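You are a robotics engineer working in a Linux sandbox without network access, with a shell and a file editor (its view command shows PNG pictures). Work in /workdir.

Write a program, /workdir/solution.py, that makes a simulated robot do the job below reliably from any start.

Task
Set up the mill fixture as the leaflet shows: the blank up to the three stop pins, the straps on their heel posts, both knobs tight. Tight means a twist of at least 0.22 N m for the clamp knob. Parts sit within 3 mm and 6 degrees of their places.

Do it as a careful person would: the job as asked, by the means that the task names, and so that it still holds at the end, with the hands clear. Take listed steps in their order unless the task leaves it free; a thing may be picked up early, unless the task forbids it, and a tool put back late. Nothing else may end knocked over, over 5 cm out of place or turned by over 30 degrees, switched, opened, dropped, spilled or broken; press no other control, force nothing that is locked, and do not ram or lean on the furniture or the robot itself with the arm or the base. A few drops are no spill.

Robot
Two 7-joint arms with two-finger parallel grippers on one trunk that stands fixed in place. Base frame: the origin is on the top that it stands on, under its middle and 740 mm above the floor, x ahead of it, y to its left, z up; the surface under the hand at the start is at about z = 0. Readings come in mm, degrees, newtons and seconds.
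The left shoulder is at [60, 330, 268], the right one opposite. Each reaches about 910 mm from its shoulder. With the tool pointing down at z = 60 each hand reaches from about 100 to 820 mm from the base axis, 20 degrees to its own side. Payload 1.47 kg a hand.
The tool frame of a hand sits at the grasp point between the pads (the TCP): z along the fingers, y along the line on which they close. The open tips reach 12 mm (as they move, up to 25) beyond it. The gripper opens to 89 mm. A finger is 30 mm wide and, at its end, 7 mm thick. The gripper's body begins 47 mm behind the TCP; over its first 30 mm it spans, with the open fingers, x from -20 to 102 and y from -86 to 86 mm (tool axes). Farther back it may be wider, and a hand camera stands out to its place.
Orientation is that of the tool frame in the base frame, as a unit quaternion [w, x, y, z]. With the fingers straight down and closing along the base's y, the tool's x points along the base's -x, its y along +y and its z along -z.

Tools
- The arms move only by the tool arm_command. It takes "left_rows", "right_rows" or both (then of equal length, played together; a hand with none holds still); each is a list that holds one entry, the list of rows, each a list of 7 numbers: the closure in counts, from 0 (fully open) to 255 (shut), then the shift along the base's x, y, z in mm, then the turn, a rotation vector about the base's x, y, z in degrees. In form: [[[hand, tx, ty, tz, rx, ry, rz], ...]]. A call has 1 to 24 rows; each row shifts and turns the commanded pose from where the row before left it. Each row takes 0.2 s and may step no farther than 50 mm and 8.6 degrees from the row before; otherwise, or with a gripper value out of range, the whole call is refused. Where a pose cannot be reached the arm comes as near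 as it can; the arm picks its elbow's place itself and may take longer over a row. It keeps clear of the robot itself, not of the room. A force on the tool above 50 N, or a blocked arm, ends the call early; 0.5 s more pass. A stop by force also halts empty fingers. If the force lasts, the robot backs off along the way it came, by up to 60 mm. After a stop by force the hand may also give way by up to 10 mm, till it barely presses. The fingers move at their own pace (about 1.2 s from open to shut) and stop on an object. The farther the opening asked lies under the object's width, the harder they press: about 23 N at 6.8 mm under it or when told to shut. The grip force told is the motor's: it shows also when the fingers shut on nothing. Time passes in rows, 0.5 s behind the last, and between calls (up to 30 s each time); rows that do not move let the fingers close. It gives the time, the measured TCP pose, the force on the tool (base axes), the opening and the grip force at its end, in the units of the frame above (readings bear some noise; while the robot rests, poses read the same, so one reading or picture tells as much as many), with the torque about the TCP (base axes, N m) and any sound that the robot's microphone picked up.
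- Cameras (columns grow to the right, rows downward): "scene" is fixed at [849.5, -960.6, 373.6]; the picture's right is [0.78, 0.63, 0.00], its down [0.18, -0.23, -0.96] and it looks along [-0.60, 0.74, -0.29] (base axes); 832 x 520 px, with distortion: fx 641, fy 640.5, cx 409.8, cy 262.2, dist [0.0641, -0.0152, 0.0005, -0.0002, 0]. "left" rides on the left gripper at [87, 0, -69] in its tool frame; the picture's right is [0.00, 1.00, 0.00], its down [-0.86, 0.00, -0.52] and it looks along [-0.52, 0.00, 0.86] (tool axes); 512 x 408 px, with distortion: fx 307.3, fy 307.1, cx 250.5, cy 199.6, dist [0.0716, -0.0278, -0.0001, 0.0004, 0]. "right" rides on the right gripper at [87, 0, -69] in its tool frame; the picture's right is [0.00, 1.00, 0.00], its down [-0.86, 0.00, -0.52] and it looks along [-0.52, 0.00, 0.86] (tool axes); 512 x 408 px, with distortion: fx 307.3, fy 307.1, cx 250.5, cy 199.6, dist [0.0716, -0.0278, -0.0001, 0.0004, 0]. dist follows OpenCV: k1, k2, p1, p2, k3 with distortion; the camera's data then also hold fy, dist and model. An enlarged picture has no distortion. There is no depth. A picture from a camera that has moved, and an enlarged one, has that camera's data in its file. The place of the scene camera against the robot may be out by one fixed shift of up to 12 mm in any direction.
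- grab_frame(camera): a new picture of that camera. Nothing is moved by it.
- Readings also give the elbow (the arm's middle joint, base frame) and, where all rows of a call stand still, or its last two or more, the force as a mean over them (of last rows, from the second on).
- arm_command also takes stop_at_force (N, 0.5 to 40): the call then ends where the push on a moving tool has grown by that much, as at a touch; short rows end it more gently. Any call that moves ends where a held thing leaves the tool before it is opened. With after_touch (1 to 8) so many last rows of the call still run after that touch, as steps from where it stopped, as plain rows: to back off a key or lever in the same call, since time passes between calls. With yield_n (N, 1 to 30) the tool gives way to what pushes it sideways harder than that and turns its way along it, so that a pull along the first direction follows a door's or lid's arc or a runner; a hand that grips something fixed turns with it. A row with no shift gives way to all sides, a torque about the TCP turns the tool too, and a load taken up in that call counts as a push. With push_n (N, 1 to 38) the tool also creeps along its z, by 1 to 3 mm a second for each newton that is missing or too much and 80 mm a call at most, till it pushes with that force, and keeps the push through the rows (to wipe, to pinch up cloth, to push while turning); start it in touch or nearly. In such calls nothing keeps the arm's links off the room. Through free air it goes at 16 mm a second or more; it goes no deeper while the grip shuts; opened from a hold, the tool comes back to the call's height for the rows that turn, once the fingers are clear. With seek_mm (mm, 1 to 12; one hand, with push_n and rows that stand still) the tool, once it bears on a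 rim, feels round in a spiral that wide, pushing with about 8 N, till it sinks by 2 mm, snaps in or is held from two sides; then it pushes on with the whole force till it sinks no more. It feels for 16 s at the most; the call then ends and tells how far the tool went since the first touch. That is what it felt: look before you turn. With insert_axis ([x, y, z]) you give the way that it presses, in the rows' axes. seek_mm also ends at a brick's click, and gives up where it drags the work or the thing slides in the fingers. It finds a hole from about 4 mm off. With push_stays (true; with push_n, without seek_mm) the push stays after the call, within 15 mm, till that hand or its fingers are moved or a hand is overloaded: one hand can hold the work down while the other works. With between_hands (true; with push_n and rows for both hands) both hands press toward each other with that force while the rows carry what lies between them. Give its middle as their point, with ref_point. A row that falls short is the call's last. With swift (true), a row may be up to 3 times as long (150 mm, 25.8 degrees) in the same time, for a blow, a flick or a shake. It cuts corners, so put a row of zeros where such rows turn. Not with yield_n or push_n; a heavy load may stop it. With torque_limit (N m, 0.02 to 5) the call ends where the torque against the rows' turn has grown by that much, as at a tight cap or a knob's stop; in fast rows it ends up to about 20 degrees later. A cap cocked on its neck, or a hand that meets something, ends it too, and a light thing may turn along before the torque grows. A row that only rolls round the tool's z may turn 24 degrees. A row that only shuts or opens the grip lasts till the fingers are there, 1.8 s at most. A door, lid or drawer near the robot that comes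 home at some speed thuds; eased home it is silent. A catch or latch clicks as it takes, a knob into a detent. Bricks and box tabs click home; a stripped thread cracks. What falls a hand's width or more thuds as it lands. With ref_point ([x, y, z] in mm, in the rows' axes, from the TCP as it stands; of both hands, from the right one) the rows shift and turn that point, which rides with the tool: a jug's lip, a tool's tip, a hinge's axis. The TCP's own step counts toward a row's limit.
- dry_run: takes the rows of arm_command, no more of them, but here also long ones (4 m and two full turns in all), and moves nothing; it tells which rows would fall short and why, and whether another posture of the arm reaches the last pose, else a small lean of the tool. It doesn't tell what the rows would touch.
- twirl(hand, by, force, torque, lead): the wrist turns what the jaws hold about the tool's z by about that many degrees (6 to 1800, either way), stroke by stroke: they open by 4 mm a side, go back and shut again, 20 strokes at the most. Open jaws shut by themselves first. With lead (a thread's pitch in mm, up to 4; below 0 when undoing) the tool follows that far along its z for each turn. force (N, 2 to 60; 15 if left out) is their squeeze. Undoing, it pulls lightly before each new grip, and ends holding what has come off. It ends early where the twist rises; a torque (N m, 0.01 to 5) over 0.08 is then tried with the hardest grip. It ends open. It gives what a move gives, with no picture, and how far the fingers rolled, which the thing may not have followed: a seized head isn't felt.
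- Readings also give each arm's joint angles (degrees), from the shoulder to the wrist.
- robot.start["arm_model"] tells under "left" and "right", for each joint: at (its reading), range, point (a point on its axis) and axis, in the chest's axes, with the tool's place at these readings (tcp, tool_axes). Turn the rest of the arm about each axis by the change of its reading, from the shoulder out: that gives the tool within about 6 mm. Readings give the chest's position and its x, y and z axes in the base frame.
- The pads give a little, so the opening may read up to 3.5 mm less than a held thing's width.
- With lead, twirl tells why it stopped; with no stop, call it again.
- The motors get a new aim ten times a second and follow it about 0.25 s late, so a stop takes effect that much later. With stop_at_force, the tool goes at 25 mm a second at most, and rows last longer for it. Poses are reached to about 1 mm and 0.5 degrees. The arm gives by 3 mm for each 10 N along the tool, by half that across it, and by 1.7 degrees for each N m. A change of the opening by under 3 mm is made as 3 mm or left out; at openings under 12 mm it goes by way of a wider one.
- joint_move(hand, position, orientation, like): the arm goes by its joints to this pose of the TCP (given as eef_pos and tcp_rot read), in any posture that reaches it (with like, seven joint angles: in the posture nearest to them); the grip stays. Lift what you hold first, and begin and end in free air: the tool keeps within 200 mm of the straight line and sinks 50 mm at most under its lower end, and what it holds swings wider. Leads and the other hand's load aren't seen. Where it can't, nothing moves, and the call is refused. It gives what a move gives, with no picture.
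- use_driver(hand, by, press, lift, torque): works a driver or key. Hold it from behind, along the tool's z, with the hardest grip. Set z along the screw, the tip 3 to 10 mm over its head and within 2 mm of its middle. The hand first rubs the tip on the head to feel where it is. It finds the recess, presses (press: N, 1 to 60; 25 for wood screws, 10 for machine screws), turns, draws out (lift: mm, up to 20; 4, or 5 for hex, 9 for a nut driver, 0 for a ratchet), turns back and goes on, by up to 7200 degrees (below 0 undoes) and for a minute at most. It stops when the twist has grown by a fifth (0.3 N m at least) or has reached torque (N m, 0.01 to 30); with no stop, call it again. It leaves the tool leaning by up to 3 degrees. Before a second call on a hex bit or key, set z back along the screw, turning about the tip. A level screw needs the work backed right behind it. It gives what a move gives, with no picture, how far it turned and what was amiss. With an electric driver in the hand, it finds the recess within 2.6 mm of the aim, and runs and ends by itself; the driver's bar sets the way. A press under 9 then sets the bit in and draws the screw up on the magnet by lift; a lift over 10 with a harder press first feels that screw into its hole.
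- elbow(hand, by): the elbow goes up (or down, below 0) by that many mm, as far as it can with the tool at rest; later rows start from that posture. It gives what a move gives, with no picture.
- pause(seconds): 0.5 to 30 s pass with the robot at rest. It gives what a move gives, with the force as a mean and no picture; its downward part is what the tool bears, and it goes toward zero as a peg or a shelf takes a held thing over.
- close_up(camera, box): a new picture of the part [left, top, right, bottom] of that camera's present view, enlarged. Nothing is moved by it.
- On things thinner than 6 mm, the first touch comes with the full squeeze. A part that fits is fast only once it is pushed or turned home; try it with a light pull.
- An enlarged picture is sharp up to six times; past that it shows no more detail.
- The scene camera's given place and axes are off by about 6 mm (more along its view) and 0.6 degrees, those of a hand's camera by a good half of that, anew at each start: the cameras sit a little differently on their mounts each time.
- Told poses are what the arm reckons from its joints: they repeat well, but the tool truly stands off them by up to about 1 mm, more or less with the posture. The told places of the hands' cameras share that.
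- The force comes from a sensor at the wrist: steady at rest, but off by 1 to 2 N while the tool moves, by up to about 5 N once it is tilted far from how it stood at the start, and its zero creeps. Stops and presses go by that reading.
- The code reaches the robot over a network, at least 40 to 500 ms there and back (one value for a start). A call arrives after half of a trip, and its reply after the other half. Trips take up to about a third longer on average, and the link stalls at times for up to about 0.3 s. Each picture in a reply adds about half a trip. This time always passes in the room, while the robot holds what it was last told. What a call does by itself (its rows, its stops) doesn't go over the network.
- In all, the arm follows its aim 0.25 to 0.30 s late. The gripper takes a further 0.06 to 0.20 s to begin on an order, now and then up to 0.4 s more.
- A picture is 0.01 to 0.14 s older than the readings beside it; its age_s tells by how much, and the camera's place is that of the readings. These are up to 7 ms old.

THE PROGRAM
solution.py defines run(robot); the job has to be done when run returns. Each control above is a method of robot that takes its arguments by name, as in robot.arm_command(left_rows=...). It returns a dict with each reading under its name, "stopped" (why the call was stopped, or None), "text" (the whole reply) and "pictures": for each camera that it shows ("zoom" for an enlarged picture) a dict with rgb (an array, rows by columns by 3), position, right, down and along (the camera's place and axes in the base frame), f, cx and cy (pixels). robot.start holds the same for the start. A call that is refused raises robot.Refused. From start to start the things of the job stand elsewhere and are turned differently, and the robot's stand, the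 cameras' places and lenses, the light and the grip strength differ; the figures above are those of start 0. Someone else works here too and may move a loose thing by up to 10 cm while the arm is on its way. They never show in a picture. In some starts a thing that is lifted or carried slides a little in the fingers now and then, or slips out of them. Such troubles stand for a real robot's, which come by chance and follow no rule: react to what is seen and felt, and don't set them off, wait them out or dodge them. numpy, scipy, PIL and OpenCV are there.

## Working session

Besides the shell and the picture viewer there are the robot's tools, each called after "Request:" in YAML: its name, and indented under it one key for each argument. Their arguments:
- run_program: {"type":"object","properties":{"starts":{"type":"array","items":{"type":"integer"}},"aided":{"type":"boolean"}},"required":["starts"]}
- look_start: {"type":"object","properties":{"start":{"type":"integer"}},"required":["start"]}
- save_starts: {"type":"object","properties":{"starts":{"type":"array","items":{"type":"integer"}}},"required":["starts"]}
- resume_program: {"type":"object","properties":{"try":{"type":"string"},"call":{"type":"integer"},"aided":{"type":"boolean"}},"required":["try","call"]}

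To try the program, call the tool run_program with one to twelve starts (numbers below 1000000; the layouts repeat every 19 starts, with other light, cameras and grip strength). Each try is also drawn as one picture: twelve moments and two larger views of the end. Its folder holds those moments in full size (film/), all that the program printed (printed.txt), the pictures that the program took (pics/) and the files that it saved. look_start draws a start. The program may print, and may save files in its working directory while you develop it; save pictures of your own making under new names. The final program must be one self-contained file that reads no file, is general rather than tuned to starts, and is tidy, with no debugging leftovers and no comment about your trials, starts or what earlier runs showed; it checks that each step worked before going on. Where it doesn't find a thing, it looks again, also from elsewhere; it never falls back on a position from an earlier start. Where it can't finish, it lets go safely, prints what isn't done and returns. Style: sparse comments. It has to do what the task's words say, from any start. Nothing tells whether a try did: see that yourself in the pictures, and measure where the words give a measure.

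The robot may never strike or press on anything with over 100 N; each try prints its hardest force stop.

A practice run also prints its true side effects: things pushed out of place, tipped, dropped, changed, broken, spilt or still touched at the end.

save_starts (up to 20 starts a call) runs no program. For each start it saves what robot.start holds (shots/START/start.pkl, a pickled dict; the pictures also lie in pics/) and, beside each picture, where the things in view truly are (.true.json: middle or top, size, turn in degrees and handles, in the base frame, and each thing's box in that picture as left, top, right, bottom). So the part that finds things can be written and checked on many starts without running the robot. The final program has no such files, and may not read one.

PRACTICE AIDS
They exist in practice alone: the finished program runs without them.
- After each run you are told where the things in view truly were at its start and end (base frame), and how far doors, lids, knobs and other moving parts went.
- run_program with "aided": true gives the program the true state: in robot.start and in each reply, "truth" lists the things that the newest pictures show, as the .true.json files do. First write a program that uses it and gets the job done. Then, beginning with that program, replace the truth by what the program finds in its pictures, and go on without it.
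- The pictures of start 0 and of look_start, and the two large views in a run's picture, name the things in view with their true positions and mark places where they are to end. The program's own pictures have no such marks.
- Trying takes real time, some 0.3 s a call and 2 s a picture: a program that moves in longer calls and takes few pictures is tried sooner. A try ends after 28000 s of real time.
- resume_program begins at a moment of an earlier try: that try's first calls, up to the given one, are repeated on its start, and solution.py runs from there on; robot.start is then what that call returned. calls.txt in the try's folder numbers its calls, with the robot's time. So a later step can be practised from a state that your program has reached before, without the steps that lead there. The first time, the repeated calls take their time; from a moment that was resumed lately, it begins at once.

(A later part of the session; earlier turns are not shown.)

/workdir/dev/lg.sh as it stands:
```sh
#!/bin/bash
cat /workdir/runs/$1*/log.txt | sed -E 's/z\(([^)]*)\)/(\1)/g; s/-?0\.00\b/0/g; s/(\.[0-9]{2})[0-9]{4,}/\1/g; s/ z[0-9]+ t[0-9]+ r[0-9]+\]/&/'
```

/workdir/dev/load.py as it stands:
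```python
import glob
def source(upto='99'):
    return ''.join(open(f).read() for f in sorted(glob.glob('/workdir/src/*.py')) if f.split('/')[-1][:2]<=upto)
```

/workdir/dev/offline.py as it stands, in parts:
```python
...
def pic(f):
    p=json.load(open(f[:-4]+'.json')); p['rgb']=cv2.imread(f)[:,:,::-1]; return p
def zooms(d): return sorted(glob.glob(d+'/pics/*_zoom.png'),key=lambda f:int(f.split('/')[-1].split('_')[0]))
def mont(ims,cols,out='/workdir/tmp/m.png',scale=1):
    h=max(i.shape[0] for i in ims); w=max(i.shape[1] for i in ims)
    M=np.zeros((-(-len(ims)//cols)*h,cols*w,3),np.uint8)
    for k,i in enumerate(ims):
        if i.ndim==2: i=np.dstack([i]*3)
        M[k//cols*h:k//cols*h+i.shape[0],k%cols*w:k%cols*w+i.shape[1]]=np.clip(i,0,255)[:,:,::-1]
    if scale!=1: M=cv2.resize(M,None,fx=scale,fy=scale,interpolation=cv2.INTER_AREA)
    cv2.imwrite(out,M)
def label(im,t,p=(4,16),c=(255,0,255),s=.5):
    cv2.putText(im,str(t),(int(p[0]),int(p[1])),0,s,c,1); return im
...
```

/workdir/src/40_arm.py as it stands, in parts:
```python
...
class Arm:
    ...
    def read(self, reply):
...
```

Request:
run_program:
  starts: [30,32,33,36]

```text
start 30: the program ran to its end; ended at 1216 s after 577 calls; force stops 0; side effects: none; picture: runs/022_start30/film.png
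truly, at the start (base frame, mm): stop pin middle [490.0, 154.0, 16.0], turned 159.0 degrees; stop pin middle [411.0, 130.0, 16.0], turned -68.0 degrees; stop pin middle [398.0, 345.0, 16.0], turned 45.0 degrees; heel post middle [484.0, 394.0, 23.0], turned 58.0 degrees; heel post middle [366.0, 29.0, 23.0], turned -109.0 degrees; aluminium blank middle [339.0, 295.0, 13.0], turned 33.0 degrees; strap clamp middle [121.0, -2.0, 5.0], turned -74.0 degrees; strap clamp middle [51.0, -55.0, 5.0], turned 50.0 degrees; height puck middle [358.0, 387.0, 19.0], turned -12.0 degrees; clamp knob middle [117.0, 97.0, 12.0], turned 125.0 degrees; clamp knob middle [346.0, -42.0, 12.0], turned -24.0 degrees; fixture leaflet middle [520.0, -80.0, 133.0], turned -131.0 degrees; pin rack middle [494.0, 228.0, 11.0], turned -135.0 degrees
truly, at the end (base frame, mm): stop pin middle [309.0, 75.0, 23.0], turned 90.0 degrees; stop pin middle [278.0, 44.0, 23.0], turned -112.0 degrees; stop pin middle [308.0, 113.0, 23.0], turned -90.0 degrees; heel post middle [210.0, 15.0, 30.0], turned -91.0 degrees; heel post middle [339.0, 143.0, 30.0], turned -109.0 degrees; aluminium blank middle [275.0, 79.0, 33.0], turned -135.0 degrees; strap clamp middle [321.0, 125.0, 50.0], turned 45.0 degrees; strap clamp middle [228.0, 32.0, 50.0], turned -135.0 degrees; height puck middle [219.0, 84.0, 23.0], turned 109.0 degrees; clamp knob middle [320.0, 126.0, 66.0], turned 70.0 degrees; clamp knob middle [230.0, 34.0, 66.0], turned -6.0 degrees; fixture leaflet middle [520.0, -80.0, 133.0], turned -131.0 degrees; pin rack middle [494.0, 228.0, 11.0], turned -135.0 degrees
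The fixture is set up.

start 32: the program ran to its end; ended at 1416 s after 632 calls; force stops 0; side effects: none; picture: runs/022_start32/film.png
truly, at the start (base frame, mm): stop pin middle [163.0, 458.0, 16.0], turned -123.0 degrees; stop pin middle [148.0, 97.0, 16.0], turned 58.0 degrees; stop pin middle [360.0, 264.0, 16.0], turned -162.0 degrees; heel post middle [62.0, 181.0, 23.0], turned 88.0 degrees; heel post middle [191.0, 376.0, 23.0], turned -170.0 degrees; aluminium blank middle [347.0, 89.0, 13.0], turned -132.0 degrees; strap clamp middle [315.0, -334.0, 5.0], turned -53.0 degrees; clamp knob middle [211.0, -194.0, 12.0], turned 160.0 degrees; clamp knob middle [329.0, -174.0, 12.0], turned -107.0 degrees; fixture leaflet middle [517.0, 148.0, 133.0], turned -90.0 degrees; pin rack middle [288.0, 310.0, 11.0], turned -90.0 degrees
truly, at the end (base frame, mm): stop pin middle [266.0, 28.0, 23.0], turned -157.0 degrees; stop pin middle [238.0, 98.0, 23.0], turned 45.0 degrees; stop pin middle [266.0, 72.0, 23.0], turned 180.0 degrees; heel post middle [238.0, 141.0, 30.0], turned -134.0 degrees; heel post middle [238.0, -41.0, 30.0], turned 86.0 degrees; aluminium blank middle [239.0, 51.0, 33.0], turned 90.0 degrees; strap clamp middle [238.0, 117.0, 50.0], turned 90.0 degrees; strap clamp middle [239.0, -16.0, 50.0], turned -90.0 degrees; height puck middle [196.0, 14.0, 23.0], turned -150.0 degrees; clamp knob middle [237.0, 114.0, 66.0], turned -178.0 degrees; clamp knob middle [238.0, -15.0, 66.0], turned -104.0 degrees; fixture leaflet middle [517.0, 148.0, 133.0], turned -90.0 degrees; pin rack middle [288.0, 310.0, 11.0], turned -90.0 degrees
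The fixture is set up.

start 33: the program ran to its end; ended at 1324 s after 609 calls; force stops 0; side effects: none; picture: runs/022_start33/film.png
truly, at the start (base frame, mm): stop pin middle [132.0, 219.0, 16.0], turned 75.0 degrees; stop pin middle [118.0, -107.0, 16.0], turned 30.0 degrees; stop pin middle [293.0, 31.0, 16.0], turned -164.0 degrees; heel post middle [320.0, -38.0, 23.0], turned -17.0 degrees; heel post middle [218.0, -251.0, 23.0], turned 144.0 degrees; aluminium blank middle [-125.0, 21.0, 13.0], turned 0.0 degrees; strap clamp middle [404.0, -366.0, 5.0], turned 4.0 degrees; strap clamp middle [636.0, -308.0, 5.0], turned 34.0 degrees; height puck middle [156.0, 165.0, 19.0], turned 95.0 degrees; clamp knob middle [433.0, -138.0, 12.0], turned 101.0 degrees; clamp knob middle [246.0, -374.0, 12.0], turned -96.0 degrees; fixture leaflet middle [536.0, -1.0, 133.0], turned -48.0 degrees; pin rack middle [126.0, 69.0, 11.0], turned -45.0 degrees
truly, at the end (base frame, mm): heel post middle [339.0, -214.0, 30.0], turned 178.0 degrees; aluminium blank middle [275.0, -149.0, 33.0], turned 135.0 degrees; strap clamp middle [322.0, -197.0, 50.0], turned -45.0 degrees; height puck middle [156.0, 165.0, 19.0], turned 95.0 degrees; clamp knob middle [320.0, -194.0, 66.0], turned 88.0 degrees; clamp knob middle [238.0, -533.0, 12.0], turned 0.0 degrees; reel of wire middle [90.0, 543.0, 22.0], turned -35.0 degrees
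knob 2: the knob met something on its way down
the knob met something on its way down
the knob met something on its way down
knob 2: the knob is no longer there
the knob cannot be taken where it lies
Not done: knob 2, height puck

start 36: the program ran to its end; ended at 1355 s after 674 calls; force stops 0; side effects: none; picture: runs/022_start36/film.png
truly, at the start (base frame, mm): stop pin middle [436.0, 513.0, 16.0], turned 158.0 degrees; stop pin middle [220.0, 202.0, 16.0], turned -4.0 degrees; stop pin middle [624.0, 351.0, 16.0], turned -47.0 degrees; heel post middle [375.0, 241.0, 23.0], turned 153.0 degrees; heel post middle [632.0, 298.0, 23.0], turned 158.0 degrees; aluminium blank middle [219.0, 271.0, 13.0], turned -131.0 degrees; strap clamp middle [137.0, -112.0, 5.0], turned 30.0 degrees; strap clamp middle [149.0, -271.0, 5.0], turned 43.0 degrees; height puck middle [568.0, 214.0, 19.0], turned 126.0 degrees; clamp knob middle [133.0, 104.0, 12.0], turned -44.0 degrees; clamp knob middle [137.0, -197.0, 12.0], turned 66.0 degrees; fixture leaflet middle [546.0, -61.0, 133.0], turned -126.0 degrees; pin rack middle [494.0, 228.0, 11.0], turned -135.0 degrees
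truly, at the end (base frame, mm): stop pin middle [278.0, 44.0, 23.0], turned 120.0 degrees; stop pin middle [309.0, 75.0, 23.0], turned 0.0 degrees; stop pin middle [308.0, 112.0, 23.0], turned 180.0 degrees; heel post middle [339.0, 144.0, 30.0], turned 137.0 degrees; heel post middle [210.0, 15.0, 30.0], turned 23.0 degrees; aluminium blank middle [275.0, 78.0, 33.0], turned -135.0 degrees; strap clamp middle [321.0, 125.0, 50.0], turned 45.0 degrees; strap clamp middle [228.0, 33.0, 50.0], turned -135.0 degrees; height puck middle [220.0, 83.0, 23.0], turned -85.0 degrees; clamp knob middle [229.0, 33.0, 66.0], turned -75.0 degrees; clamp knob middle [321.0, 124.0, 66.0], turned -3.0 degrees; pin rack middle [494.0, 228.0, 11.0], turned -135.0 degrees; fixture leaflet middle [546.0, -61.0, 133.0], turned -126.0 degrees
blank: the blank is no longer there
The fixture is set up.
```

```bash
cd /workdir; dev/lg.sh 022_start33 | grep -n "fill\|PRINT\|stopped\|posture\|REFUSED" | cut -c1-240 | tail -50; echo; dev/lg.sh 022_start33 | tail -70 | cut -c1-240
```

```text
1:[50 z17 t94 r72]   posture right [-121.    0.  -28.  110.    0.   70.   -0.] like [-150.    0.    0.  110.    0.   70.    0.] from [-109, 0, -11, 110, 0, 70, 0] other [69, 8, 4, 113, -1, 60, -107]
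41:[105 z52 t212 r224]   posture right [-19.  -0.  19. 110.   0.  70.   0.] like [  0.   0.   0. 110.   0.  70.   0.] from [-32, 0, 9, 110, 15, 45, -30] other [37, -87, -2, 158, 20, 92, -50]
47:[122 z55 t241 r247]   posture right [-19.  -0.  19. 110.   0.  70.   0.] like [  0.   0.   0. 110.   0.  70.   0.] from [-19, 0, 19, 110, 0, 70, 0] other [49, -10, 3, 143, 0, 48, 7]
50:[133 z58 t263 r268]   stopped arm_command stopped in row 15 (left hand): touch
53:[136 z59 t267 r271] fill stop pin 1 -> None
54:[138 z59 t280 r286]   posture right [-38.   0.  -2. 110.  -0.  70.   0.] like [-53.  -0.  13. 110.   0.  70.   0.] from [-19, 0, 19, 110, 0, 70, 0] other [64, 10, 4, 123, 0, 48, 23]
55:[139 z59 t282 r287]   posture right [-56.   0. -24. 110.   0.  70.   0.] like [-86.  -0.   6. 110.   0.  70.   0.] from [-38, 0, -2, 110, 0, 70, 0] other [64, 10, 4, 123, 0, 48, 23]
56:[140 z59 t283 r288]   posture right [-65.   0. -35. 110.   0.  70.   0.] like [-88.   0. -12. 110.   0.  70.   0.] from [-56, 0, -24, 110, 0, 70, 0] other [64, 10, 4, 123, 0, 48, 23]
57:[141 z59 t286 r290]   posture right [-70.   0. -40. 110.   0.  70.  -0.] like [-93.   0. -17. 110.   0.  70.   0.] from [-65, 0, -35, 110, 0, 70, 0] other [64, 10, 4, 123, 0, 48, 23]
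58:[142 z59 t288 r291]   posture right [-79.   0. -51. 110.   1.  70.  -0.] like [-110.    0.  -20.  110.    0.   70.   -0.] from [-70, 0, -40, 110, 0, 70, 0] other [64, 10, 4, 123, 0, 48, 23]
59:[143 z59 t290 r292]   posture right [-84.   0. -56. 110.   1.  70.  -0.] like [-115.    0.  -25.  110.    0.   70.   -0.] from [-79, 0, -51, 110, 1, 70, 0] other [64, 10, 4, 123, 0, 48, 23]
60:[144 z59 t291 r293]   posture right [-86.   0. -59. 110.   0.  70.  -0.] like [-117.    0.  -28.  110.    0.   70.   -0.] from [-84, 0, -56, 110, 1, 70, 0] other [64, 10, 4, 123, 0, 48, 23]
61:[147 z59 t296 r296]   posture left [ 70.   0.  13. 132.  -0.  48.   8.] like [ 83.   0.  -0. 131.   0.  48.   7.] from [64, 10, 4, 123, 0, 48, 23] other [-146, -30, -4, 148, -2, 62, 2]
71:[176 z66 t347 r339] fill stop pin 2 -> None
81:[216 z73 t436 r419] fill stop pin 3 -> None
82:[220 z73 t446 r427]   posture right [-62.   0. -28. 110.   0.  70.   0.] like [-90.   0.   0. 110.   0.  70.   0.] from [-42, -4, -5, 122, -4, 67, -9] other [-118, -30, -1, 148, -1, 62, 1]
83:[226 z73 t466 r449]   posture right [-62.   0. -28. 110.   0.  70.  -0.] like [-90.   0.   0. 110.   0.  70.   0.] from [-62, 0, -28, 110, 0, 70, 0] other [0, -50, 0, 132, 0, 98, 0]
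89:[247 z76 t509 r485]   posture right [-62.   0. -28. 110.   0.  70.  -0.] like [-90.   0.   0. 110.   0.  70.   0.] from [-62, 0, -28, 110, 0, 70, 0] other [127, 2, 7, 131, -23, 70, -35]
92:[259 z79 t539 r523]   stopped arm_command stopped in row 5 (left hand): touch
94:[271 z80 t566 r543]   stopped arm_command stopped in row 17 (right hand): touch
98:[276 z81 t576 r555] fill blank -> None
106:[304 z87 t636 r615]   stopped arm_command stopped in row 15 (right hand): touch
109:[307 z88 t641 r618] fill heel post 1 -> None
110:[313 z88 t658 r633]   posture right [-120.   -0.  -30.  110.    0.   70.    0.] like [-150.    0.    0.  110.    0.   70.    0.] from [-104, -6, -5, 120, 0, 66, -15] other [30, -50, 0, 132, 0, 98, 0]
116:[330 z91 t691 r658]   posture right [-120.   -0.  -30.  110.    0.   70.    0.] like [-150.    0.    0.  110.    0.   70.    0.] from [-120, 0, -30, 110, 0, 70, 0] other [73, 30, 2, 91, 0, 60, 0]
119:[341 z94 t711 r680]   stopped arm_command stopped in row 16 (left hand): touch
122:[344 z95 t715 r684] fill heel post 2 -> None
130:[376 z101 t773 r745]   stopped arm_command stopped in row 23 (right hand): touch
133:[379 z102 t777 r749] fill strap 1 -> None
142:[412 z109 t835 r812]   stopped arm_command stopped in row 22 (right hand): touch
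144:[413 z109 t848 r847]   stopped arm_command stopped in row 4 (right hand): it sank and bears again, or is held from two sides
145:[413 z109 t848 r847]   text arm_command left_mean force: [0.2, -0.26, 0.12] | left_gripper_width: 27.6 | right_mean force: [0.41, 0.93, 6.18] | right_gripper_width: 23.9 | the right tool went since the first touch: [0.2, -1.2, -0.8] | s
149:[417 z110 t854 r856] fill strap 2 -> None
151:[418 z111 t854 r857] fill blank -> None
159:[448 z117 t906 r900]   stopped arm_command stopped in row 8 (left hand): touch
176:[521 z118 t1140 r1091]   stopped twirl the twist at the wrist rose to the torque asked for
177:[521 z118 t1140 r1091]   text twirl left_mean force: [0.17, 0.0, 0.12] | left_gripper_width: 44.8 | right_mean force: [0.13, 0.09, -0.7] | right_gripper_width: 53.6 | fingers rolled: 1.0 | strokes: 2 | stopped: the twist at the wrist ro
180:[523 z119 t1143 r1093] fill knob 1 -> None
187:[550 z123 t1202 r1145]   stopped arm_command stopped in row 3 (right hand): touch
189:[550 z123 t1202 r1145] PRINT knob 2: the knob met something on its way down
191:[556 z124 t1215 r1159]   stopped arm_command stopped in row 3 (right hand): touch
194:[556 z124 t1215 r1159] PRINT the knob met something on its way down
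195:[559 z124 t1222 r1167]   posture right [ 71.  -2.  13. 135. -16.  56. -52.] like [ 83.  -2.   0. 135. -16.  56. -51.] from [68, -5, 9, 135, -5, 52, -5] other [-146, -30, -3, 148, -2, 62, 2]
197:[562 z125 t1230 r1175]   stopped arm_command stopped in row 3 (right hand): touch
200:[562 z125 t1230 r1175] PRINT the knob met something on its way down
204:[575 z126 t1255 r1205] PRINT knob 2: the knob is no longer there
205:[580 z127 t1266 r1217]   posture right [ 23.   0. -23. 110.   0.  70.  -0.] like [  0.   0.   0. 110.   0.  70.   0.] from [40, 0, -10, 110, 0, 70, 0] other [44, -32, -2, 146, 17, 87, -142]
208:[609 z134 t1322 r1276] PRINT the knob cannot be taken where it lies
209:[609 z134 t1322 r1276] PRINT Not done: knob 2, height puck

[404 z107 t819 r792]    regard <-0.9 0.5 31.5 y0.5 (0.02 0 -1.00)> 0.76 <-1.2 0.5 31.9 y0.7 (0.03 0 -1.00)> 0.78
[406 z108 t822 r796]    regard <-0.7 0.3 31.4 y0.5 (0.02 0 -1.00)> 0.79 <-0.6 0.3 31.3 y0.5 (0.02 0 -1.00)> 0.80
[412 z109 t835 r812]   stopped arm_command stopped in row 22 (right hand): touch
[412 z109 t835 r812] press <319.6 -196.5 44.6 y-45.5 (0 0 1.00)> 20 -> 2.13
[413 z109 t848 r847]   stopped arm_command stopped in row 4 (right hand): it sank and bears again, or is held from two sides
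[413 z109 t848 r847]   text arm_command left_mean force: [0.2, -0.26, 0.12] | left_gripper_width: 27.6 | right_mean force: [0.41, 0.93, 6.18] | right_gripper_width: 23.9 | the right tool went since the first touch: [0.2, -1.2, -0.8] | stopp
[413 z109 t848 r847] feel -> None
[414 z109 t850 r851] press <319.6 -196.5 44.6 y-45.5 (0 0 1.00)> 20 12 -> 0.63
[416 z110 t852 r855] offset strap 2 <0.7 0.3 -0.5 y0.1 (0.02 0 1.00)> 0.87
[417 z110 t854 r856] fill strap 2 -> None
[418 z111 t854 r857] offset blank <-0.8 0.5 0.0 y-0.0 (0 0 1.00)> 0.84
[418 z111 t854 r857] fill blank -> None
[425 z112 t867 r867]    locate 0.75
[425 z112 t867 r867] refit knob<432.3 -139.1 0.0 y28.8 (0 0 1.00)> moved 0.8 True
[427 z113 t872 r870]    locate 0.71
[427 z113 t872 r870] refit knob<431.9 -139.1 0.0 y28.8 (0 0 1.00)> moved 0.4 True
[437 z114 t889 r883] take st0<432.7 -138.4 32.3 y-43.1 (0 0 -1.00)> st0<318.2 -194.9 94.8 y-45.4 (0 0 -1.00)> -> None
[440 z115 t892 r887]    regard <-0.5 0.5 31.7 y-71.7 (0.01 0 -1.00)> 0.66 <-0.5 0.5 31.7 y-71.7 (0.01 0.01 -1.00)> 0.68
[442 z116 t896 r891]    regard <-0.4 0.6 31.7 y-71.8 (0 0 -1.00)> 0.66 <-0.5 0.6 31.8 y-71.8 (0.01 0 -1.00)> 0.68
[448 z117 t906 r900]   stopped arm_command stopped in row 8 (left hand): touch
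[448 z117 t906 r900] press <318.9 -195.0 63.3 y26.6 (0 0 1.00)> 20 -> -0.92
[459 z118 t926 r915] stroke -150 300.0
[466 z118 t949 r932]   text twirl left_mean force: [0.14, -0.18, 0.14] | left_gripper_width: 44.8 | right_mean force: [0.29, 0.12, -0.29] | right_gripper_width: 51.7 | fingers rolled: 300.0 | strokes: 2
[466 z118 t949 r932] <62.5 -0.2 90.3 y-77.5 (0 0 -1.00)> [ -4.6 -24.4  35.9 162.3  22.   40.1 134.3]
[474 z118 t976 r948]   text twirl left_mean force: [0.24, -0.16, 0.17] | left_gripper_width: 44.8 | right_mean force: [0.25, 0.16, -0.17] | right_gripper_width: 51.9 | fingers rolled: 300.0 | strokes: 2
[474 z118 t976 r948] <63.0 0.7 89.6 y-93.3 (0 0 -1.00)> [ -8.1 -25.1  39.6 162.1  25.   40.5 147.8]
[482 z118 t1003 r969]   text twirl left_mean force: [0.22, -0.03, 0.22] | left_gripper_width: 44.8 | right_mean force: [-0.13, 0.42, -0.32] | right_gripper_width: 51.2 | fingers rolled: 300.0 | strokes: 2
[482 z118 t1003 r969] <62.8 0.3 89.7 y-95.4 (0 0 -1.00)> [ -9.  -25.7  40.7 162.1  26.1  40.7 149.2]
[490 z118 t1030 r988]   text twirl left_mean force: [0.21, -0.02, 0.2] | left_gripper_width: 44.8 | right_mean force: [0.17, 0.53, -0.49] | right_gripper_width: 53.6 | fingers rolled: 300.0 | strokes: 2
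[490 z118 t1030 r988] <63.3 -0.2 90.2 y-95.9 (0 0 -1.00)> [ -9.3 -25.8  40.9 162.1  25.8  41.  149.8]
[498 z118 t1058 r1009]   text twirl left_mean force: [0.2, -0.09, 0.15] | left_gripper_width: 44.8 | right_mean force: [0.29, 0.11, -1.5] | right_gripper_width: 53.2 | fingers rolled: 300.0 | strokes: 2
[498 z118 t1058 r1009] <64.1 -0.1 89.9 y-95.8 (0 0 -1.00)> [ -9.1 -25.5  40.5 162.   25.4  40.8 149.8]
[506 z118 t1085 r1034]   text twirl left_mean force: [0.13, -0.11, 0.12] | left_gripper_width: 44.8 | right_mean force: [-0.12, 0.19, -0.86] | right_gripper_width: 51.7 | fingers rolled: 300.0 | strokes: 2
[506 z118 t1085 r1034] <64.9 -0.1 91.1 y-95.4 (0 0 -1.00)> [ -9.4 -25.7  40.6 161.7  25.2  41.4 149.5]
[514 z118 t1112 r1058]   text twirl left_mean force: [0.16, -0.1, 0.07] | left_gripper_width: 44.8 | right_mean force: [0.51, -0.14, -0.95] | right_gripper_width: 53.6 | fingers rolled: 300.0 | strokes: 2
[514 z118 t1112 r1058] <63.8 -0.7 89.7 y-96.2 (0 0.01 -1.00)> [ -9.6 -26.1  41.3 162.3  26.4  40.7 149.7]
[521 z118 t1140 r1091]   stopped twirl the twist at the wrist rose to the torque asked for
[521 z118 t1140 r1091]   text twirl left_mean force: [0.17, 0.0, 0.12] | left_gripper_width: 44.8 | right_mean force: [0.13, 0.09, -0.7] | right_gripper_width: 53.6 | fingers rolled: 1.0 | strokes: 2 | stopped: the twist at the wrist rose t
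[521 z118 t1140 r1091] <64.3 -0.9 90.9 y-172.4 (0 -0.01 -1.00)> [  37.9  -20.9  -11.7  162.7   -6.7   38.3 -110.1]
[522 z119 t1140 r1092] offset knob 1 <0.1 0.1 0.2 y60.8 (-0.01 0 1.00)> 0.79
[523 z119 t1143 r1093] fill knob 1 -> None
[532 z120 t1167 r1116]    locate 0.72
[532 z120 t1167 r1116] refit knob<245.3 -372.9 0.0 y47.6 (0 0 1.00)> moved 2.1 True
[534 z121 t1173 r1120]    locate 0.63
[534 z121 t1173 r1120] refit knob<245.9 -372.9 0.0 y47.3 (0 0 1.00)> moved 0.5 True
[544 z122 t1190 r1133] take st0<248.1 -370.2 31.8 y11.5 (-0.25 -0.05 -0.97)> st0<151.4 50.3 31.3 y83.5 (-0.03 -0.26 -0.97)> -> None
[549 z123 t1197 r1140]    regard <4.9 0.4 31.5 y-37.0 (-0.26 0 -0.97)> 0.51 <5.1 0.4 31.4 y-37.1 (-0.26 0 -0.97)> 0.52
[550 z123 t1202 r1145]   stopped arm_command stopped in row 3 (right hand): touch
[550 z123 t1202 r1145] set_down arr(5, 4, 4) TROUBLE the knob met something on its way down
[550 z123 t1202 r1145] PRINT knob 2: the knob met something on its way down
[555 z124 t1210 r1154]    regard <5.0 0.5 31.2 y-37.0 (-0.26 -0.01 -0.97)> 0.53 <4.9 0.5 31.2 y-37.1 (-0.26 -0.01 -0.97)> 0.53
[556 z124 t1215 r1159]   stopped arm_command stopped in row 3 (right hand): touch
[556 z124 t1215 r1159] set_down arr(24, 4, 4) TROUBLE the knob met something on its way down
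[556 z124 t1215 r1159] put_aside TROUBLE the knob met something on its way down
[556 z124 t1215 r1159] PRINT the knob met something on its way down
[559 z124 t1222 r1167]   posture right [ 71.  -2.  13. 135. -16.  56. -52.] like [ 83.  -2.   0. 135. -16.  56. -51.] from [68, -5, 9, 135, -5, 52, -5] other [-146, -30, -3, 148, -2, 62, 2]
[561 z125 t1224 r1170]    regard <5.1 0.5 30.4 y-37.4 (-0.26 -0.01 -0.96)> 0.52 <5.1 0.6 30.4 y-37.4 (-0.26 -0.01 -0.96)> 0.51
[562 z125 t1230 r1175]   stopped arm_command stopped in row 3 (right hand): touch
[562 z125 t1230 r1175] set_down arr(24, 4, 4) TROUBLE the knob met something on its way down
[562 z125 t1230 r1175] put_aside TROUBLE the knob met something on its way down
[562 z125 t1230 r1175] PRINT the knob met something on its way down
[575 z126 t1255 r1205]    locate 0.07
[575 z126 t1255 r1205] refit knob<150.7 46.3 20.7 y-178.9 (0 0 1.00)> moved 0.0 False
[575 z126 t1255 r1205] take st1<150.7 46.3 53.0 y-106.9 (0 0 -1.00)> st0<228.5 -103.2 94.3 y-45.4 (0 0 -1.00)> TROUBLE the knob is no longer there
[575 z126 t1255 r1205] PRINT knob 2: the knob is no longer there
[580 z127 t1266 r1217]   posture right [ 23.   0. -23. 110.   0.  70.  -0.] like [  0.   0.   0. 110.   0.  70.   0.] from [40, 0, -10, 110, 0, 70, 0] other [44, -32, -2, 146, 17, 87, -142]
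[609 z134 t1322 r1271] identify View knob [ 240.4 -524.5   11.5] 20.91 -> (<233.5 -531.0 23.0 y71.7 (0 0 -1.00)>, 0.65)
[609 z134 t1322 r1271] search (knob) [150.7  46.3  32.2] -> None
[609 z134 t1322 r1276] PRINT the knob cannot be taken where it lies
[609 z134 t1322 r1276] PRINT Not done: knob 2, height puck
```

View /workdir/runs/022_start33/film.png

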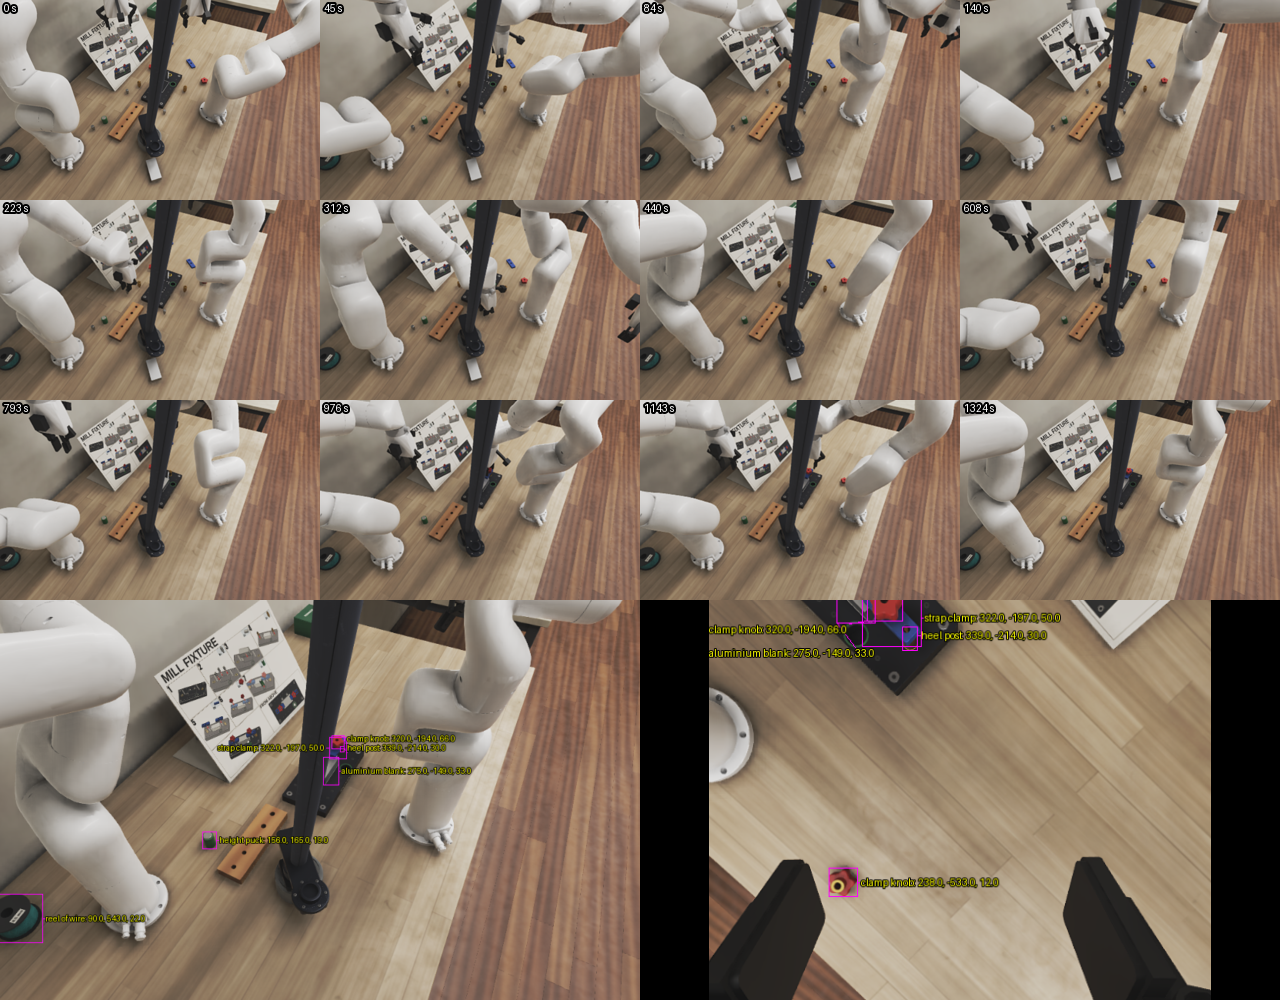

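```bash
cd /workdir; dev/lg.sh 022_start33 | head -40 | cut -c1-200; cat src/35*.py src/30*.py
```

```text
[50 z17 t94 r72]   posture right [-121.    0.  -28.  110.    0.   70.   -0.] like [-150.    0.    0.  110.    0.   70.    0.] from [-109, 0, -11, 110, 0, 70, 0] other [69, 8, 4, 113, -1, 60, -107]
[63 z23 t113 r92] identify View knob [ 434.3 -137.    11.5] 20.91 -> (<432.7 -138.4 0.0 y28.9 (0 0 1.00)>, 0.77)
[64 z24 t113 r94] identify View knob [ 242.4 -371.6   11.5] 20.91 -> (<244.5 -371.0 0.0 y47.5 (0 0 1.00)>, 0.82)
[65 z25 t113 r98] identify View strap [ 644.9 -304.     5. ] 30.52 -> (<634.8 -308.4 0.0 y33.9 (0 0 1.00)>, 0.96)
[66 z26 t113 r101] identify View strap [ 415. -366.    5.] 30.52 -> (<401.8 -365.0 0.0 y3.4 (0 0 1.00)>, 0.91)
[67 z27 t113 r107] identify View post [318.5 -31.1  23. ] 21.98 -> (<319.7 -35.8 0.0 y0.0 (0 0 1.00)>, 0.83)
[68 z28 t113 r109] identify View post [ 216.2 -248.6   23. ] 21.98 -> (<217.0 -249.0 0.0 y0.0 (0 0 1.00)>, 0.85)
[69 z29 t113 r112] identify View pin [ 109.2 -103.    15.5] 17.97 -> (<117.1 -103.6 0.0 y0.0 (0 0 1.00)>, 0.86)
[73 z31 t132 r122] identify View puck [155.7 159.   19. ] 20.98 -> (<156.7 166.6 0.0 y0.0 (0 0 1.00)>, 0.90)
[74 z32 t132 r127] identify View blank [ 163.5 -157.2   12.5] 35.74 -> (<180.6 -167.1 0.0 y134.7 (0 0 1.00)>, 0.43)
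[75 z33 t132 r129] identify View blank [ 85.8 -67.3  12.5] 35.74 -> (<112.4 -44.1 0.0 y134.7 (0 0 1.00)>, 0.17)
[76 z34 t132 r132] identify View blank [ 264.6 -265.7   12.5] 35.74 -> (<264.8 -273.3 20.0 y142.3 (0.61 0.79 0)>, 0.16)
[77 z35 t132 r136] identify View blank [368.3 -99.7  12.5] 35.74 -> (<317.1 -105.3 20.0 y134.8 (0.71 0.71 0)>, 0.32)
[78 z36 t132 r140] identify View pin [132.8 226.9  15.5] 17.97 -> (<132.9 220.2 0.0 y0.0 (0 0 1.00)>, 0.75)
[79 z37 t132 r142] identify View pin [298.6  31.4  15.5] 17.97 -> (<292.8 31.8 0.0 y0.0 (0 0 1.00)>, 0.74)
[84 z39 t155 r152] identify View rack [ 111.5 -766.7   11. ] 70.70 -> (<147.8 -699.6 0.0 y134.2 (0 0 1.00)>, 0.35)
[85 z40 t155 r154] identify View rack [  41.1 -545.8   11. ] 70.70 -> (<42.9 -544.1 0.0 y138.6 (0 0 1.00)>, 0.36)
[86 z41 t155 r157] identify View blank [ 298.8 -703.1   12.5] 35.74 -> (<307.3 -711.5 0.0 y134.5 (0 0 1.00)>, 0.33)
[87 z42 t155 r159] identify View blank [ 101.5 -497.3   12.5] 35.74 -> (<104.1 -527.4 20.0 y134.6 (0.71 0.70 0)>, 0.25)
[88 z43 t155 r161] identify View blank [ 212.8 -615.1   12.5] 35.74 -> (<204.5 -607.4 0.0 y134.7 (0 0 1.00)>, 0.31)
[89 z44 t155 r163] identify View blank [ 157.1 -542.6   12.5] 35.74 -> (<191.1 -540.5 0.0 y134.6 (0 0 1.00)>, 0.26)
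[94 z46 t171 r171] identify View rack [ 797.4 -772.5   11. ] 70.70 -> (<818.2 -736.5 0.0 y44.6 (0 0 1.00)>, 0.64)
[95 z47 t171 r175] identify View blank [ 451.5 -835.6   12.5] 35.74 -> (<442.9 -821.7 0.0 y134.4 (0 0 1.00)>, 0.24)
[96 z48 t171 r177] identify View blank [ 633.9 -796.1   12.5] 35.74 -> (<653.2 -795.0 20.0 y44.7 (0.70 -0.71 0)>, 0.31)
[97 z49 t171 r180] identify View blank [ 750.7 -688.3   12.5] 35.74 -> (<762.6 -669.7 0.0 y44.6 (0 0 1.00)>, 0.28)
[98 z50 t171 r182] identify View blank [ 520.6 -759.4   12.5] 35.74 -> (<491.4 -711.8 20.0 y31.4 (0.52 -0.85 0)>, 0.30)
[103 z52 t185 r191] identify View blank [-146.    31.3   12.5] 35.74 -> (<-124.8 23.6 0.0 y179.4 (0 0 1.00)>, 0.87)
[103 z52 t185 r191] search (rack, knob, strap, puck, blank, post, pin) -> None
[103 z52 t185 r191] knob<432.7 -138.4 0.0 y28.9 (0 0 1.00)>
[103 z52 t185 r191] knob<244.5 -371.0 0.0 y47.5 (0 0 1.00)>
[103 z52 t185 r191] strap<634.8 -308.4 0.0 y33.9 (0 0 1.00)>
[103 z52 t185 r191] strap<401.8 -365.0 0.0 y3.4 (0 0 1.00)>
[103 z52 t185 r191] post<319.7 -35.8 0.0 y0.0 (0 0 1.00)>
[103 z52 t185 r191] post<217.0 -249.0 0.0 y0.0 (0 0 1.00)>
[103 z52 t185 r191] pin<117.1 -103.6 0.0 y0.0 (0 0 1.00)>
[103 z52 t185 r191] puck<156.7 166.6 0.0 y0.0 (0 0 1.00)>
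[103 z52 t185 r191] pin<132.9 220.2 0.0 y0.0 (0 0 1.00)>
[103 z52 t185 r191] pin<292.8 31.8 0.0 y0.0 (0 0 1.00)>
[103 z52 t185 r191] rack<818.2 -736.5 0.0 y44.6 (0 0 1.00)>
[103 z52 t185 r191] blank<-124.8 23.6 0.0 y179.4 (0 0 1.00)>
def find_plate(view):
    """The plate's pose from a wide picture, or None."""
    cells = lattice(np.arange(-100, 900, 8), np.arange(-700, 700, 8), [DECK]).reshape(125, 175, 3)
    pixels = view.project(cells)
    seen = view.holds(pixels) & ~hidden(view.fingers, cells, view.eye, 4)
    light = sample(view.rgb.max(2), pixels)
    dark = ndimage.uniform_filter((seen & (light < 0.55 * np.median(light[seen]))).astype(float), 13)
    for _ in range(4):
        at = cells[np.unravel_index(dark.argmax(), dark.shape)]
        dark[norm(cells - at) < 130] = 0
        found = match(view, PLATE, [flat(*at[:2], yaw) for yaw in range(0, 360, 4)], disc(80, 4), 2.5, count=120)
        if found and found[0][0] > 0.45:
            T, quality = settle([view], PLATE, found[0][1], (5, 5, 3, 0.3, 0.3, 5), 4)
            if quality > 0.7:
                return flat(*T[:2, 3], heading(T))
    return None


def find_leaflet(view, plate):
    """The pose of the leaflet's lower edge, behind the plate, or None."""
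    poses = [plate @ flat(0, 180, yaw) @ LEAN for yaw in range(-24, 25, 2)]
    found = match(view, SHEET, poses, disc(230, 5), 4, count=120)
    if found and found[0][0] > 0.3:
        T, quality = settle([view], SHEET, found[0][1], (10, 10, 3, 0.3, 0.3, 2), 8)
        if quality > 0.8:
            T = T @ inverse(LEAN)
            return flat(*T[:2, 3], heading(T))
    return None


def freedom(kind, T):
    """How a part that rests at T may be out: along the top, and in yaw unless that makes no difference."""
    return 3, 3, 0, 0, 0, 0 if len(kind.turns) > 12 and abs(T[2, 2]) > 0.9 else 4


def chroma(rgb):
    red, green, blue = np.moveaxis(np.log(rgb + 4), -1, 0)
    return np.stack([blue - red, 2 * green - red - blue], -1)


def likeness(tints, tint):
    """About 1 where the colours stand off the wood's as that tint does, and 0 for wood and other colours."""
    along, aside = tints @ tint / np.dot(tint, tint), tints @ (tint[1], -tint[0]) / np.dot(tint, tint)
    return np.clip(np.minimum(along, np.maximum(2.8 - along, 0)) - np.maximum(np.abs(aside) - 0.25, 0), 0, 1)


def tints(view, known, plate):
    """The colours of every second pixel against the wood's, nil for known things and the plate; and the wood's own."""
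    ground = view.ground(lattice(*[np.arange(0, side, 2) for side in view.size[::-1]])[:, ::-1], 0)
    rgb = cv2.GaussianBlur(view.rgb, (0, 0), 1.2)[::2, ::2]
    mask = (hidden(known, ground, view.eye, 3) | hidden(view.fingers, ground, view.eye, 1.5)).reshape(rgb.shape[:2])
    steel = plate.hides(ground, view.eye, 3).reshape(mask.shape)
    bare = rgb[~(mask | steel)] if not (mask | steel).all() else rgb.reshape(-1, 3)
    wood = np.median(chroma(bare), 0)
    mask |= steel & (rgb.max(2) < 0.45 * np.median(bare.max(1)))
    return (chroma(rgb) - wood) * ~mask[..., None], wood


def spots(view, kind, colours):
    """The points at which patches of a kind's colour and size lie, the plainest first."""
    alike = likeness(colours, kind.tint)
    size = kind.spot * view.f / view.eye[2] / 2
    patch = ndimage.gaussian_filter(alike, size) - ndimage.gaussian_filter(alike, 3 * size)
    peaks = np.argwhere((patch == ndimage.maximum_filter(patch, int(4 * size) + 1)) & (patch > 0.12))
    return list(view.ground(2.0 * peaks[np.argsort(-patch[tuple(peaks.T)]), ::-1], kind.shape.middle[2]))


def coloured(view, kind, T, wood):
    """Whether a fair share of the part at T has its kind's colour."""
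    inside = kind.shape.middle + np.multiply.outer((0.5, 0.8), kind.shape.points[::7] - kind.shape.middle)
    pixels = view.project(apply(T, inside.reshape(-1, 3)))
    colours = chroma(sample(cv2.GaussianBlur(view.rgb, (0, 0), 2.5), pixels)) - wood
    return np.percentile(likeness(colours, kind.tint) * view.holds(pixels), 88) > 0.45


# ---------------------------------------------------------------- pictures

FAINT = 0.012


class View:
    """An enlarged picture of a hand camera, with the camera's pose and the fingers that hide part of it."""

    def __init__(self, picture, lens_error, width):
        self.rgb = np.asarray(picture["rgb"], np.float32)
        self.f, self.centre = picture["f"], np.array([picture["cx"], picture["cy"]])
        self.size = np.array(self.rgb.shape[1::-1])
        self.told = pose(picture["position"], np.array([picture[k] for k in ("right", "down", "along")]).T)
        self.tool = self.told @ inverse(LENS)
        self.fingers = [s.at(self.tool) for s in finger_solids(width)]
        self.T = self.told @ twist(lens_error)
        self.eye = self.T[:3, 3]
        smooth = cv2.GaussianBlur(np.log(self.rgb + 20), (0, 0), 0.9)
        slopes = np.array([cv2.Scharr(smooth, -1, *order, scale=1 / 32) for order in ((1, 0), (0, 1))])
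        soft = np.array([cv2.GaussianBlur(slope, (0, 0), 3) for slope in slopes])
        ramp = (slopes * soft).sum((0, 3)) / ((slopes ** 2).sum((0, 3)) + 1e-9)
        self.slopes = slopes * np.clip(2 - 2 * ramp, 0, 1)[..., None]

    def pixels(self, local):
        return self.centre + self.f * local[..., :2] / np.maximum(local[..., 2:], 1.0)

    def project(self, points):
        return self.pixels((np.asarray(points, float) - self.eye) @ self.T[:3, :3])

    def ground(self, pixels, z):
        """Where the pixels' rays meet the level z."""
        rays = np.c_[(np.reshape(pixels, (-1, 2)) - self.centre) / self.f, np.ones(np.size(pixels) // 2)]
        rays = rays @ self.T[:3, :3].T
        return self.eye + rays * (z - self.eye[2]) / np.minimum(rays[:, 2:], -1e-3)

    def holds(self, pixels, border=2):
        return ((pixels > border) & (pixels < self.size - 1 - border)).all(-1)

    def scale(self, point):
        """Pixels per mm at a point."""
        return self.f / max(np.dot(point - self.eye, self.T[:3, 2]), 1.0)

    def lines(self, blur):
        """Direction (as a doubled angle) and sureness of the sharp edges, spread over about that many pixels."""
        across, down = self.slopes
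        field = np.dstack([(across ** 2 - down ** 2).mean(2), 2 * (across * down).mean(2)])
        field /= (across ** 2 + down ** 2).mean(2)[..., None] + FAINT ** 2
        return (cv2.GaussianBlur(field, (0, 0), blur) - cv2.GaussianBlur(field, (0, 0), 2 * blur + 4)) * np.hypot(1.3, 0.6 * blur)

    def crossings(self, pixels, normals, reach):
        """Offset and sureness of the edges met within reach along each normal."""
        offsets = np.arange(-reach - 1, reach + 1.1, 0.75)
        across, down = (sample(slope, pixels[:, None] + offsets[:, None] * normals[:, None]) for slope in self.slopes)
        rise = norm(across * normals[:, :1, None] + down * normals[:, 1:, None]) / np.sqrt(3)
        steep = (across ** 2 + down ** 2).mean(2)
        before, here, after = rise[:, :-2], rise[:, 1:-1], rise[:, 2:]
        peak = (here > before) & (here >= after)
        shift = peak * 0.375 * (after - before) / np.maximum(2 * here - before - after, 1e-9)
        return offsets[1:-1] + shift, peak * (here ** 2 / (steep[:, 1:-1] + FAINT ** 2)) ** 2


def sample(image, pixels):
    """The image's values at pixel places of any shape."""
    places = np.asarray(pixels, np.float32).reshape(-1, 2)
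    rows = len(places) // 1024 + 1
    values = cv2.remap(image, np.resize(places, (rows, 1024, 2)), None, cv2.INTER_LINEAR)
    return values.reshape(-1, *image.shape[2:])[:len(places)].reshape(*np.shape(pixels)[:-1], *image.shape[2:])


def match(view, shape, poses, shifts, blur, screens=(), count=90):
    """Tries each pose with each shift; gives score and pose of the likely ones, the best first."""
    field = view.lines(max(blur * view.scale(poses[0][:3, 3]), 0.6)).astype(np.float32)
    moves = (shifts @ view.T[:3, :3]).astype(np.float32)
    found = []
    for T in poses:
        points, normals = shape.edges(T, view, count, screens)
        if len(points) > count / 4:
            local = apply(inverse(view.T) @ T, points).astype(np.float32) + moves[:, None]
            doubled = np.c_[normals[:, 0] ** 2 - normals[:, 1] ** 2, 2 * normals.prod(1)]
            scores = sample(field, view.pixels(local)).reshape(len(moves), -1) @ doubled.ravel()
            for _ in range(3):
                best = shifts[scores.argmax()]
                found.append((scores.max() / np.sqrt(count * len(points)), pose(best) @ T))
                scores[norm(shifts - best) < 3 * blur] = 0
    return sorted(found, key=lambda entry: -entry[0])


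def align(views, shape, place, freedom, reach, screens=(), count=200):
    """Fits the numbers x, each about as free as told, so that place(x, view) lies on the edges in the views.

    Gives x and the share of the shape's edges that were found."""
    freedom = np.array(freedom, float)
    x = np.zeros(len(freedom))
    for spread in (reach, reach / 3, 0):
        rows = []
        for view in views:
            T = place(x, view)
            points, normals = shape.edges(T, view, count, screens)
            pixels = view.project(apply(T, points))
            moved = [view.project(apply(place(x + step, view), points)) - pixels for step in np.diag(freedom / 100)]
            wide = max(spread * view.scale(apply(T, shape.middle)), 1.6)
            rows.append((100 * np.einsum("kni,ni->nk", moved, normals), *view.crossings(pixels, normals, 2 * wide), wide))
        if sum(len(row[0]) for row in rows) < count / 6:
            return x, 0.0
        step = np.zeros(len(x))
        for narrow in np.geomspace(1, 0.4, 8):
            A, b = np.eye(len(x)), -x / np.maximum(freedom, 1e-9)
            for slope, offsets, sure, wide in rows:
                weights = sure * np.exp(-0.5 * ((offsets - (slope @ step)[:, None]) / (wide * narrow)) ** 2)
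                weights /= (weights.sum(1, keepdims=True) + 0.15) * (wide * narrow) ** 2
                A += slope.T @ (slope * weights.sum(1, keepdims=True))
                b += slope.T @ (weights * offsets).sum(1)
            step = np.linalg.solve(A, b)
        x += step * freedom
    hits = [(sure * np.exp(-0.5 * ((offsets - (slope @ step)[:, None]) / 1.3) ** 4)).max(1)
            for slope, offsets, sure, _ in rows]
    return x, np.concatenate(hits).mean()


def settle(views, shape, T, freedom=(5, 5, 0, 0, 0, 5), reach=2.0, screens=(), axes=np.eye(3)):
    """The pose near T that fits the views, free to shift along and turn about the axes, and how well it fits."""
    pivot = pose(apply(T, shape.middle), axes)
    rest = inverse(pivot) @ T
    x, quality = align(views, shape, lambda x, view: pivot @ twist(x) @ rest, freedom, reach, screens)
    return pivot @ twist(x) @ rest, quality


def locate(view, shape, poses, shifts, freedom, screens=(), axes=np.eye(3)):
    """The best fit among the poses and shifts in a close view, and its quality."""
    fits = [settle([view], shape, T, freedom, 1.2, screens, axes) for _, T in match(view, shape, poses, shifts, 0.5, screens)[:6]]
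    return max(fits, key=lambda fit: fit[1], default=(poses[0], 0.0))
```

```bash
cd /workdir; grep -h "identify View rack" runs/0{08,09,19,22}_*/log.txt | sed -E 's/.*-> //' | awk '{print $NF}' | tr -d ')' | sort -n | tr '\n' ' '; echo; for d in runs/0{19,22}_*; do echo $d $(grep -E "\] rack<" $d/log.txt | cut -d' ' -f5-9) $(grep "identify View rack" $d/log.txt | awk '{print $NF}' | tr '\n' ' '); done; cd tmp; cat > dbg4.py <<'E'
exec(open('/workdir/dev/offline.py').read())
d='/workdir/runs/022_start33'; Z_=zooms(d)
mont([label(np.ascontiguousarray(pic(Z_[i-1])['rgb']),i) for i in (22,30,38,45,46,51)],3,scale=0.55)
E
python3 dbg4.py
```

```text
0.15 0.18 0.19 0.25 0.29 0.30 0.31 0.31 0.35 0.36 0.38 0.38 0.39 0.40 0.41 0.42 0.46 0.47 0.48 0.50 0.54 0.56 0.59 0.64 0.71 0.74 0.76 0.76 0.77 0.78 0.83 0.86 0.86 0.86 0.88 0.91 0.91 0.91 0.92 0.92 0.93 0.93 0.93 0.94 0.94 0.96 
runs/019_start11 rack<493.5 227.6 0.0 y44.9 z(0.00 0.86)
runs/019_start12 rack<563.8 299.6 0.0 y44.8 z(0.00 0.78)
runs/019_start13 rack<288.7 309.5 0.0 y89.7 z(0.00 0.96)
runs/019_start14 rack<668.7 -896.5 0.0 y44.9 z(0.00 0.46) 0.31) 0.92) 0.42) 0.40) 0.50) 0.47) 0.38) 0.48) 0.56) 0.39) 0.71)
runs/019_start15 rack<288.7 409.1 0.0 y91.0 z(0.00 0.25) 0.93)
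runs/019_start16 rack<633.6 368.8 0.0 y44.9 z(0.00 0.38) 0.86)
runs/019_start17 rack<496.7 225.3 0.0 y44.2 z(0.00 0.74)
runs/019_start18 rack<564.4 298.2 0.0 y44.9 z(0.00 0.76)
runs/022_start30 rack<494.4 226.6 0.0 y44.7 z(0.00 0.76)
runs/022_start32 rack<288.1 310.3 0.0 y90.0 z(0.00 0.94)
runs/022_start33 rack<818.2 -736.5 0.0 y44.6 z(0.00 0.35) 0.36) 0.64)
runs/022_start36 rack<494.5 226.9 0.0 y44.7 z(0.00 0.86)
```

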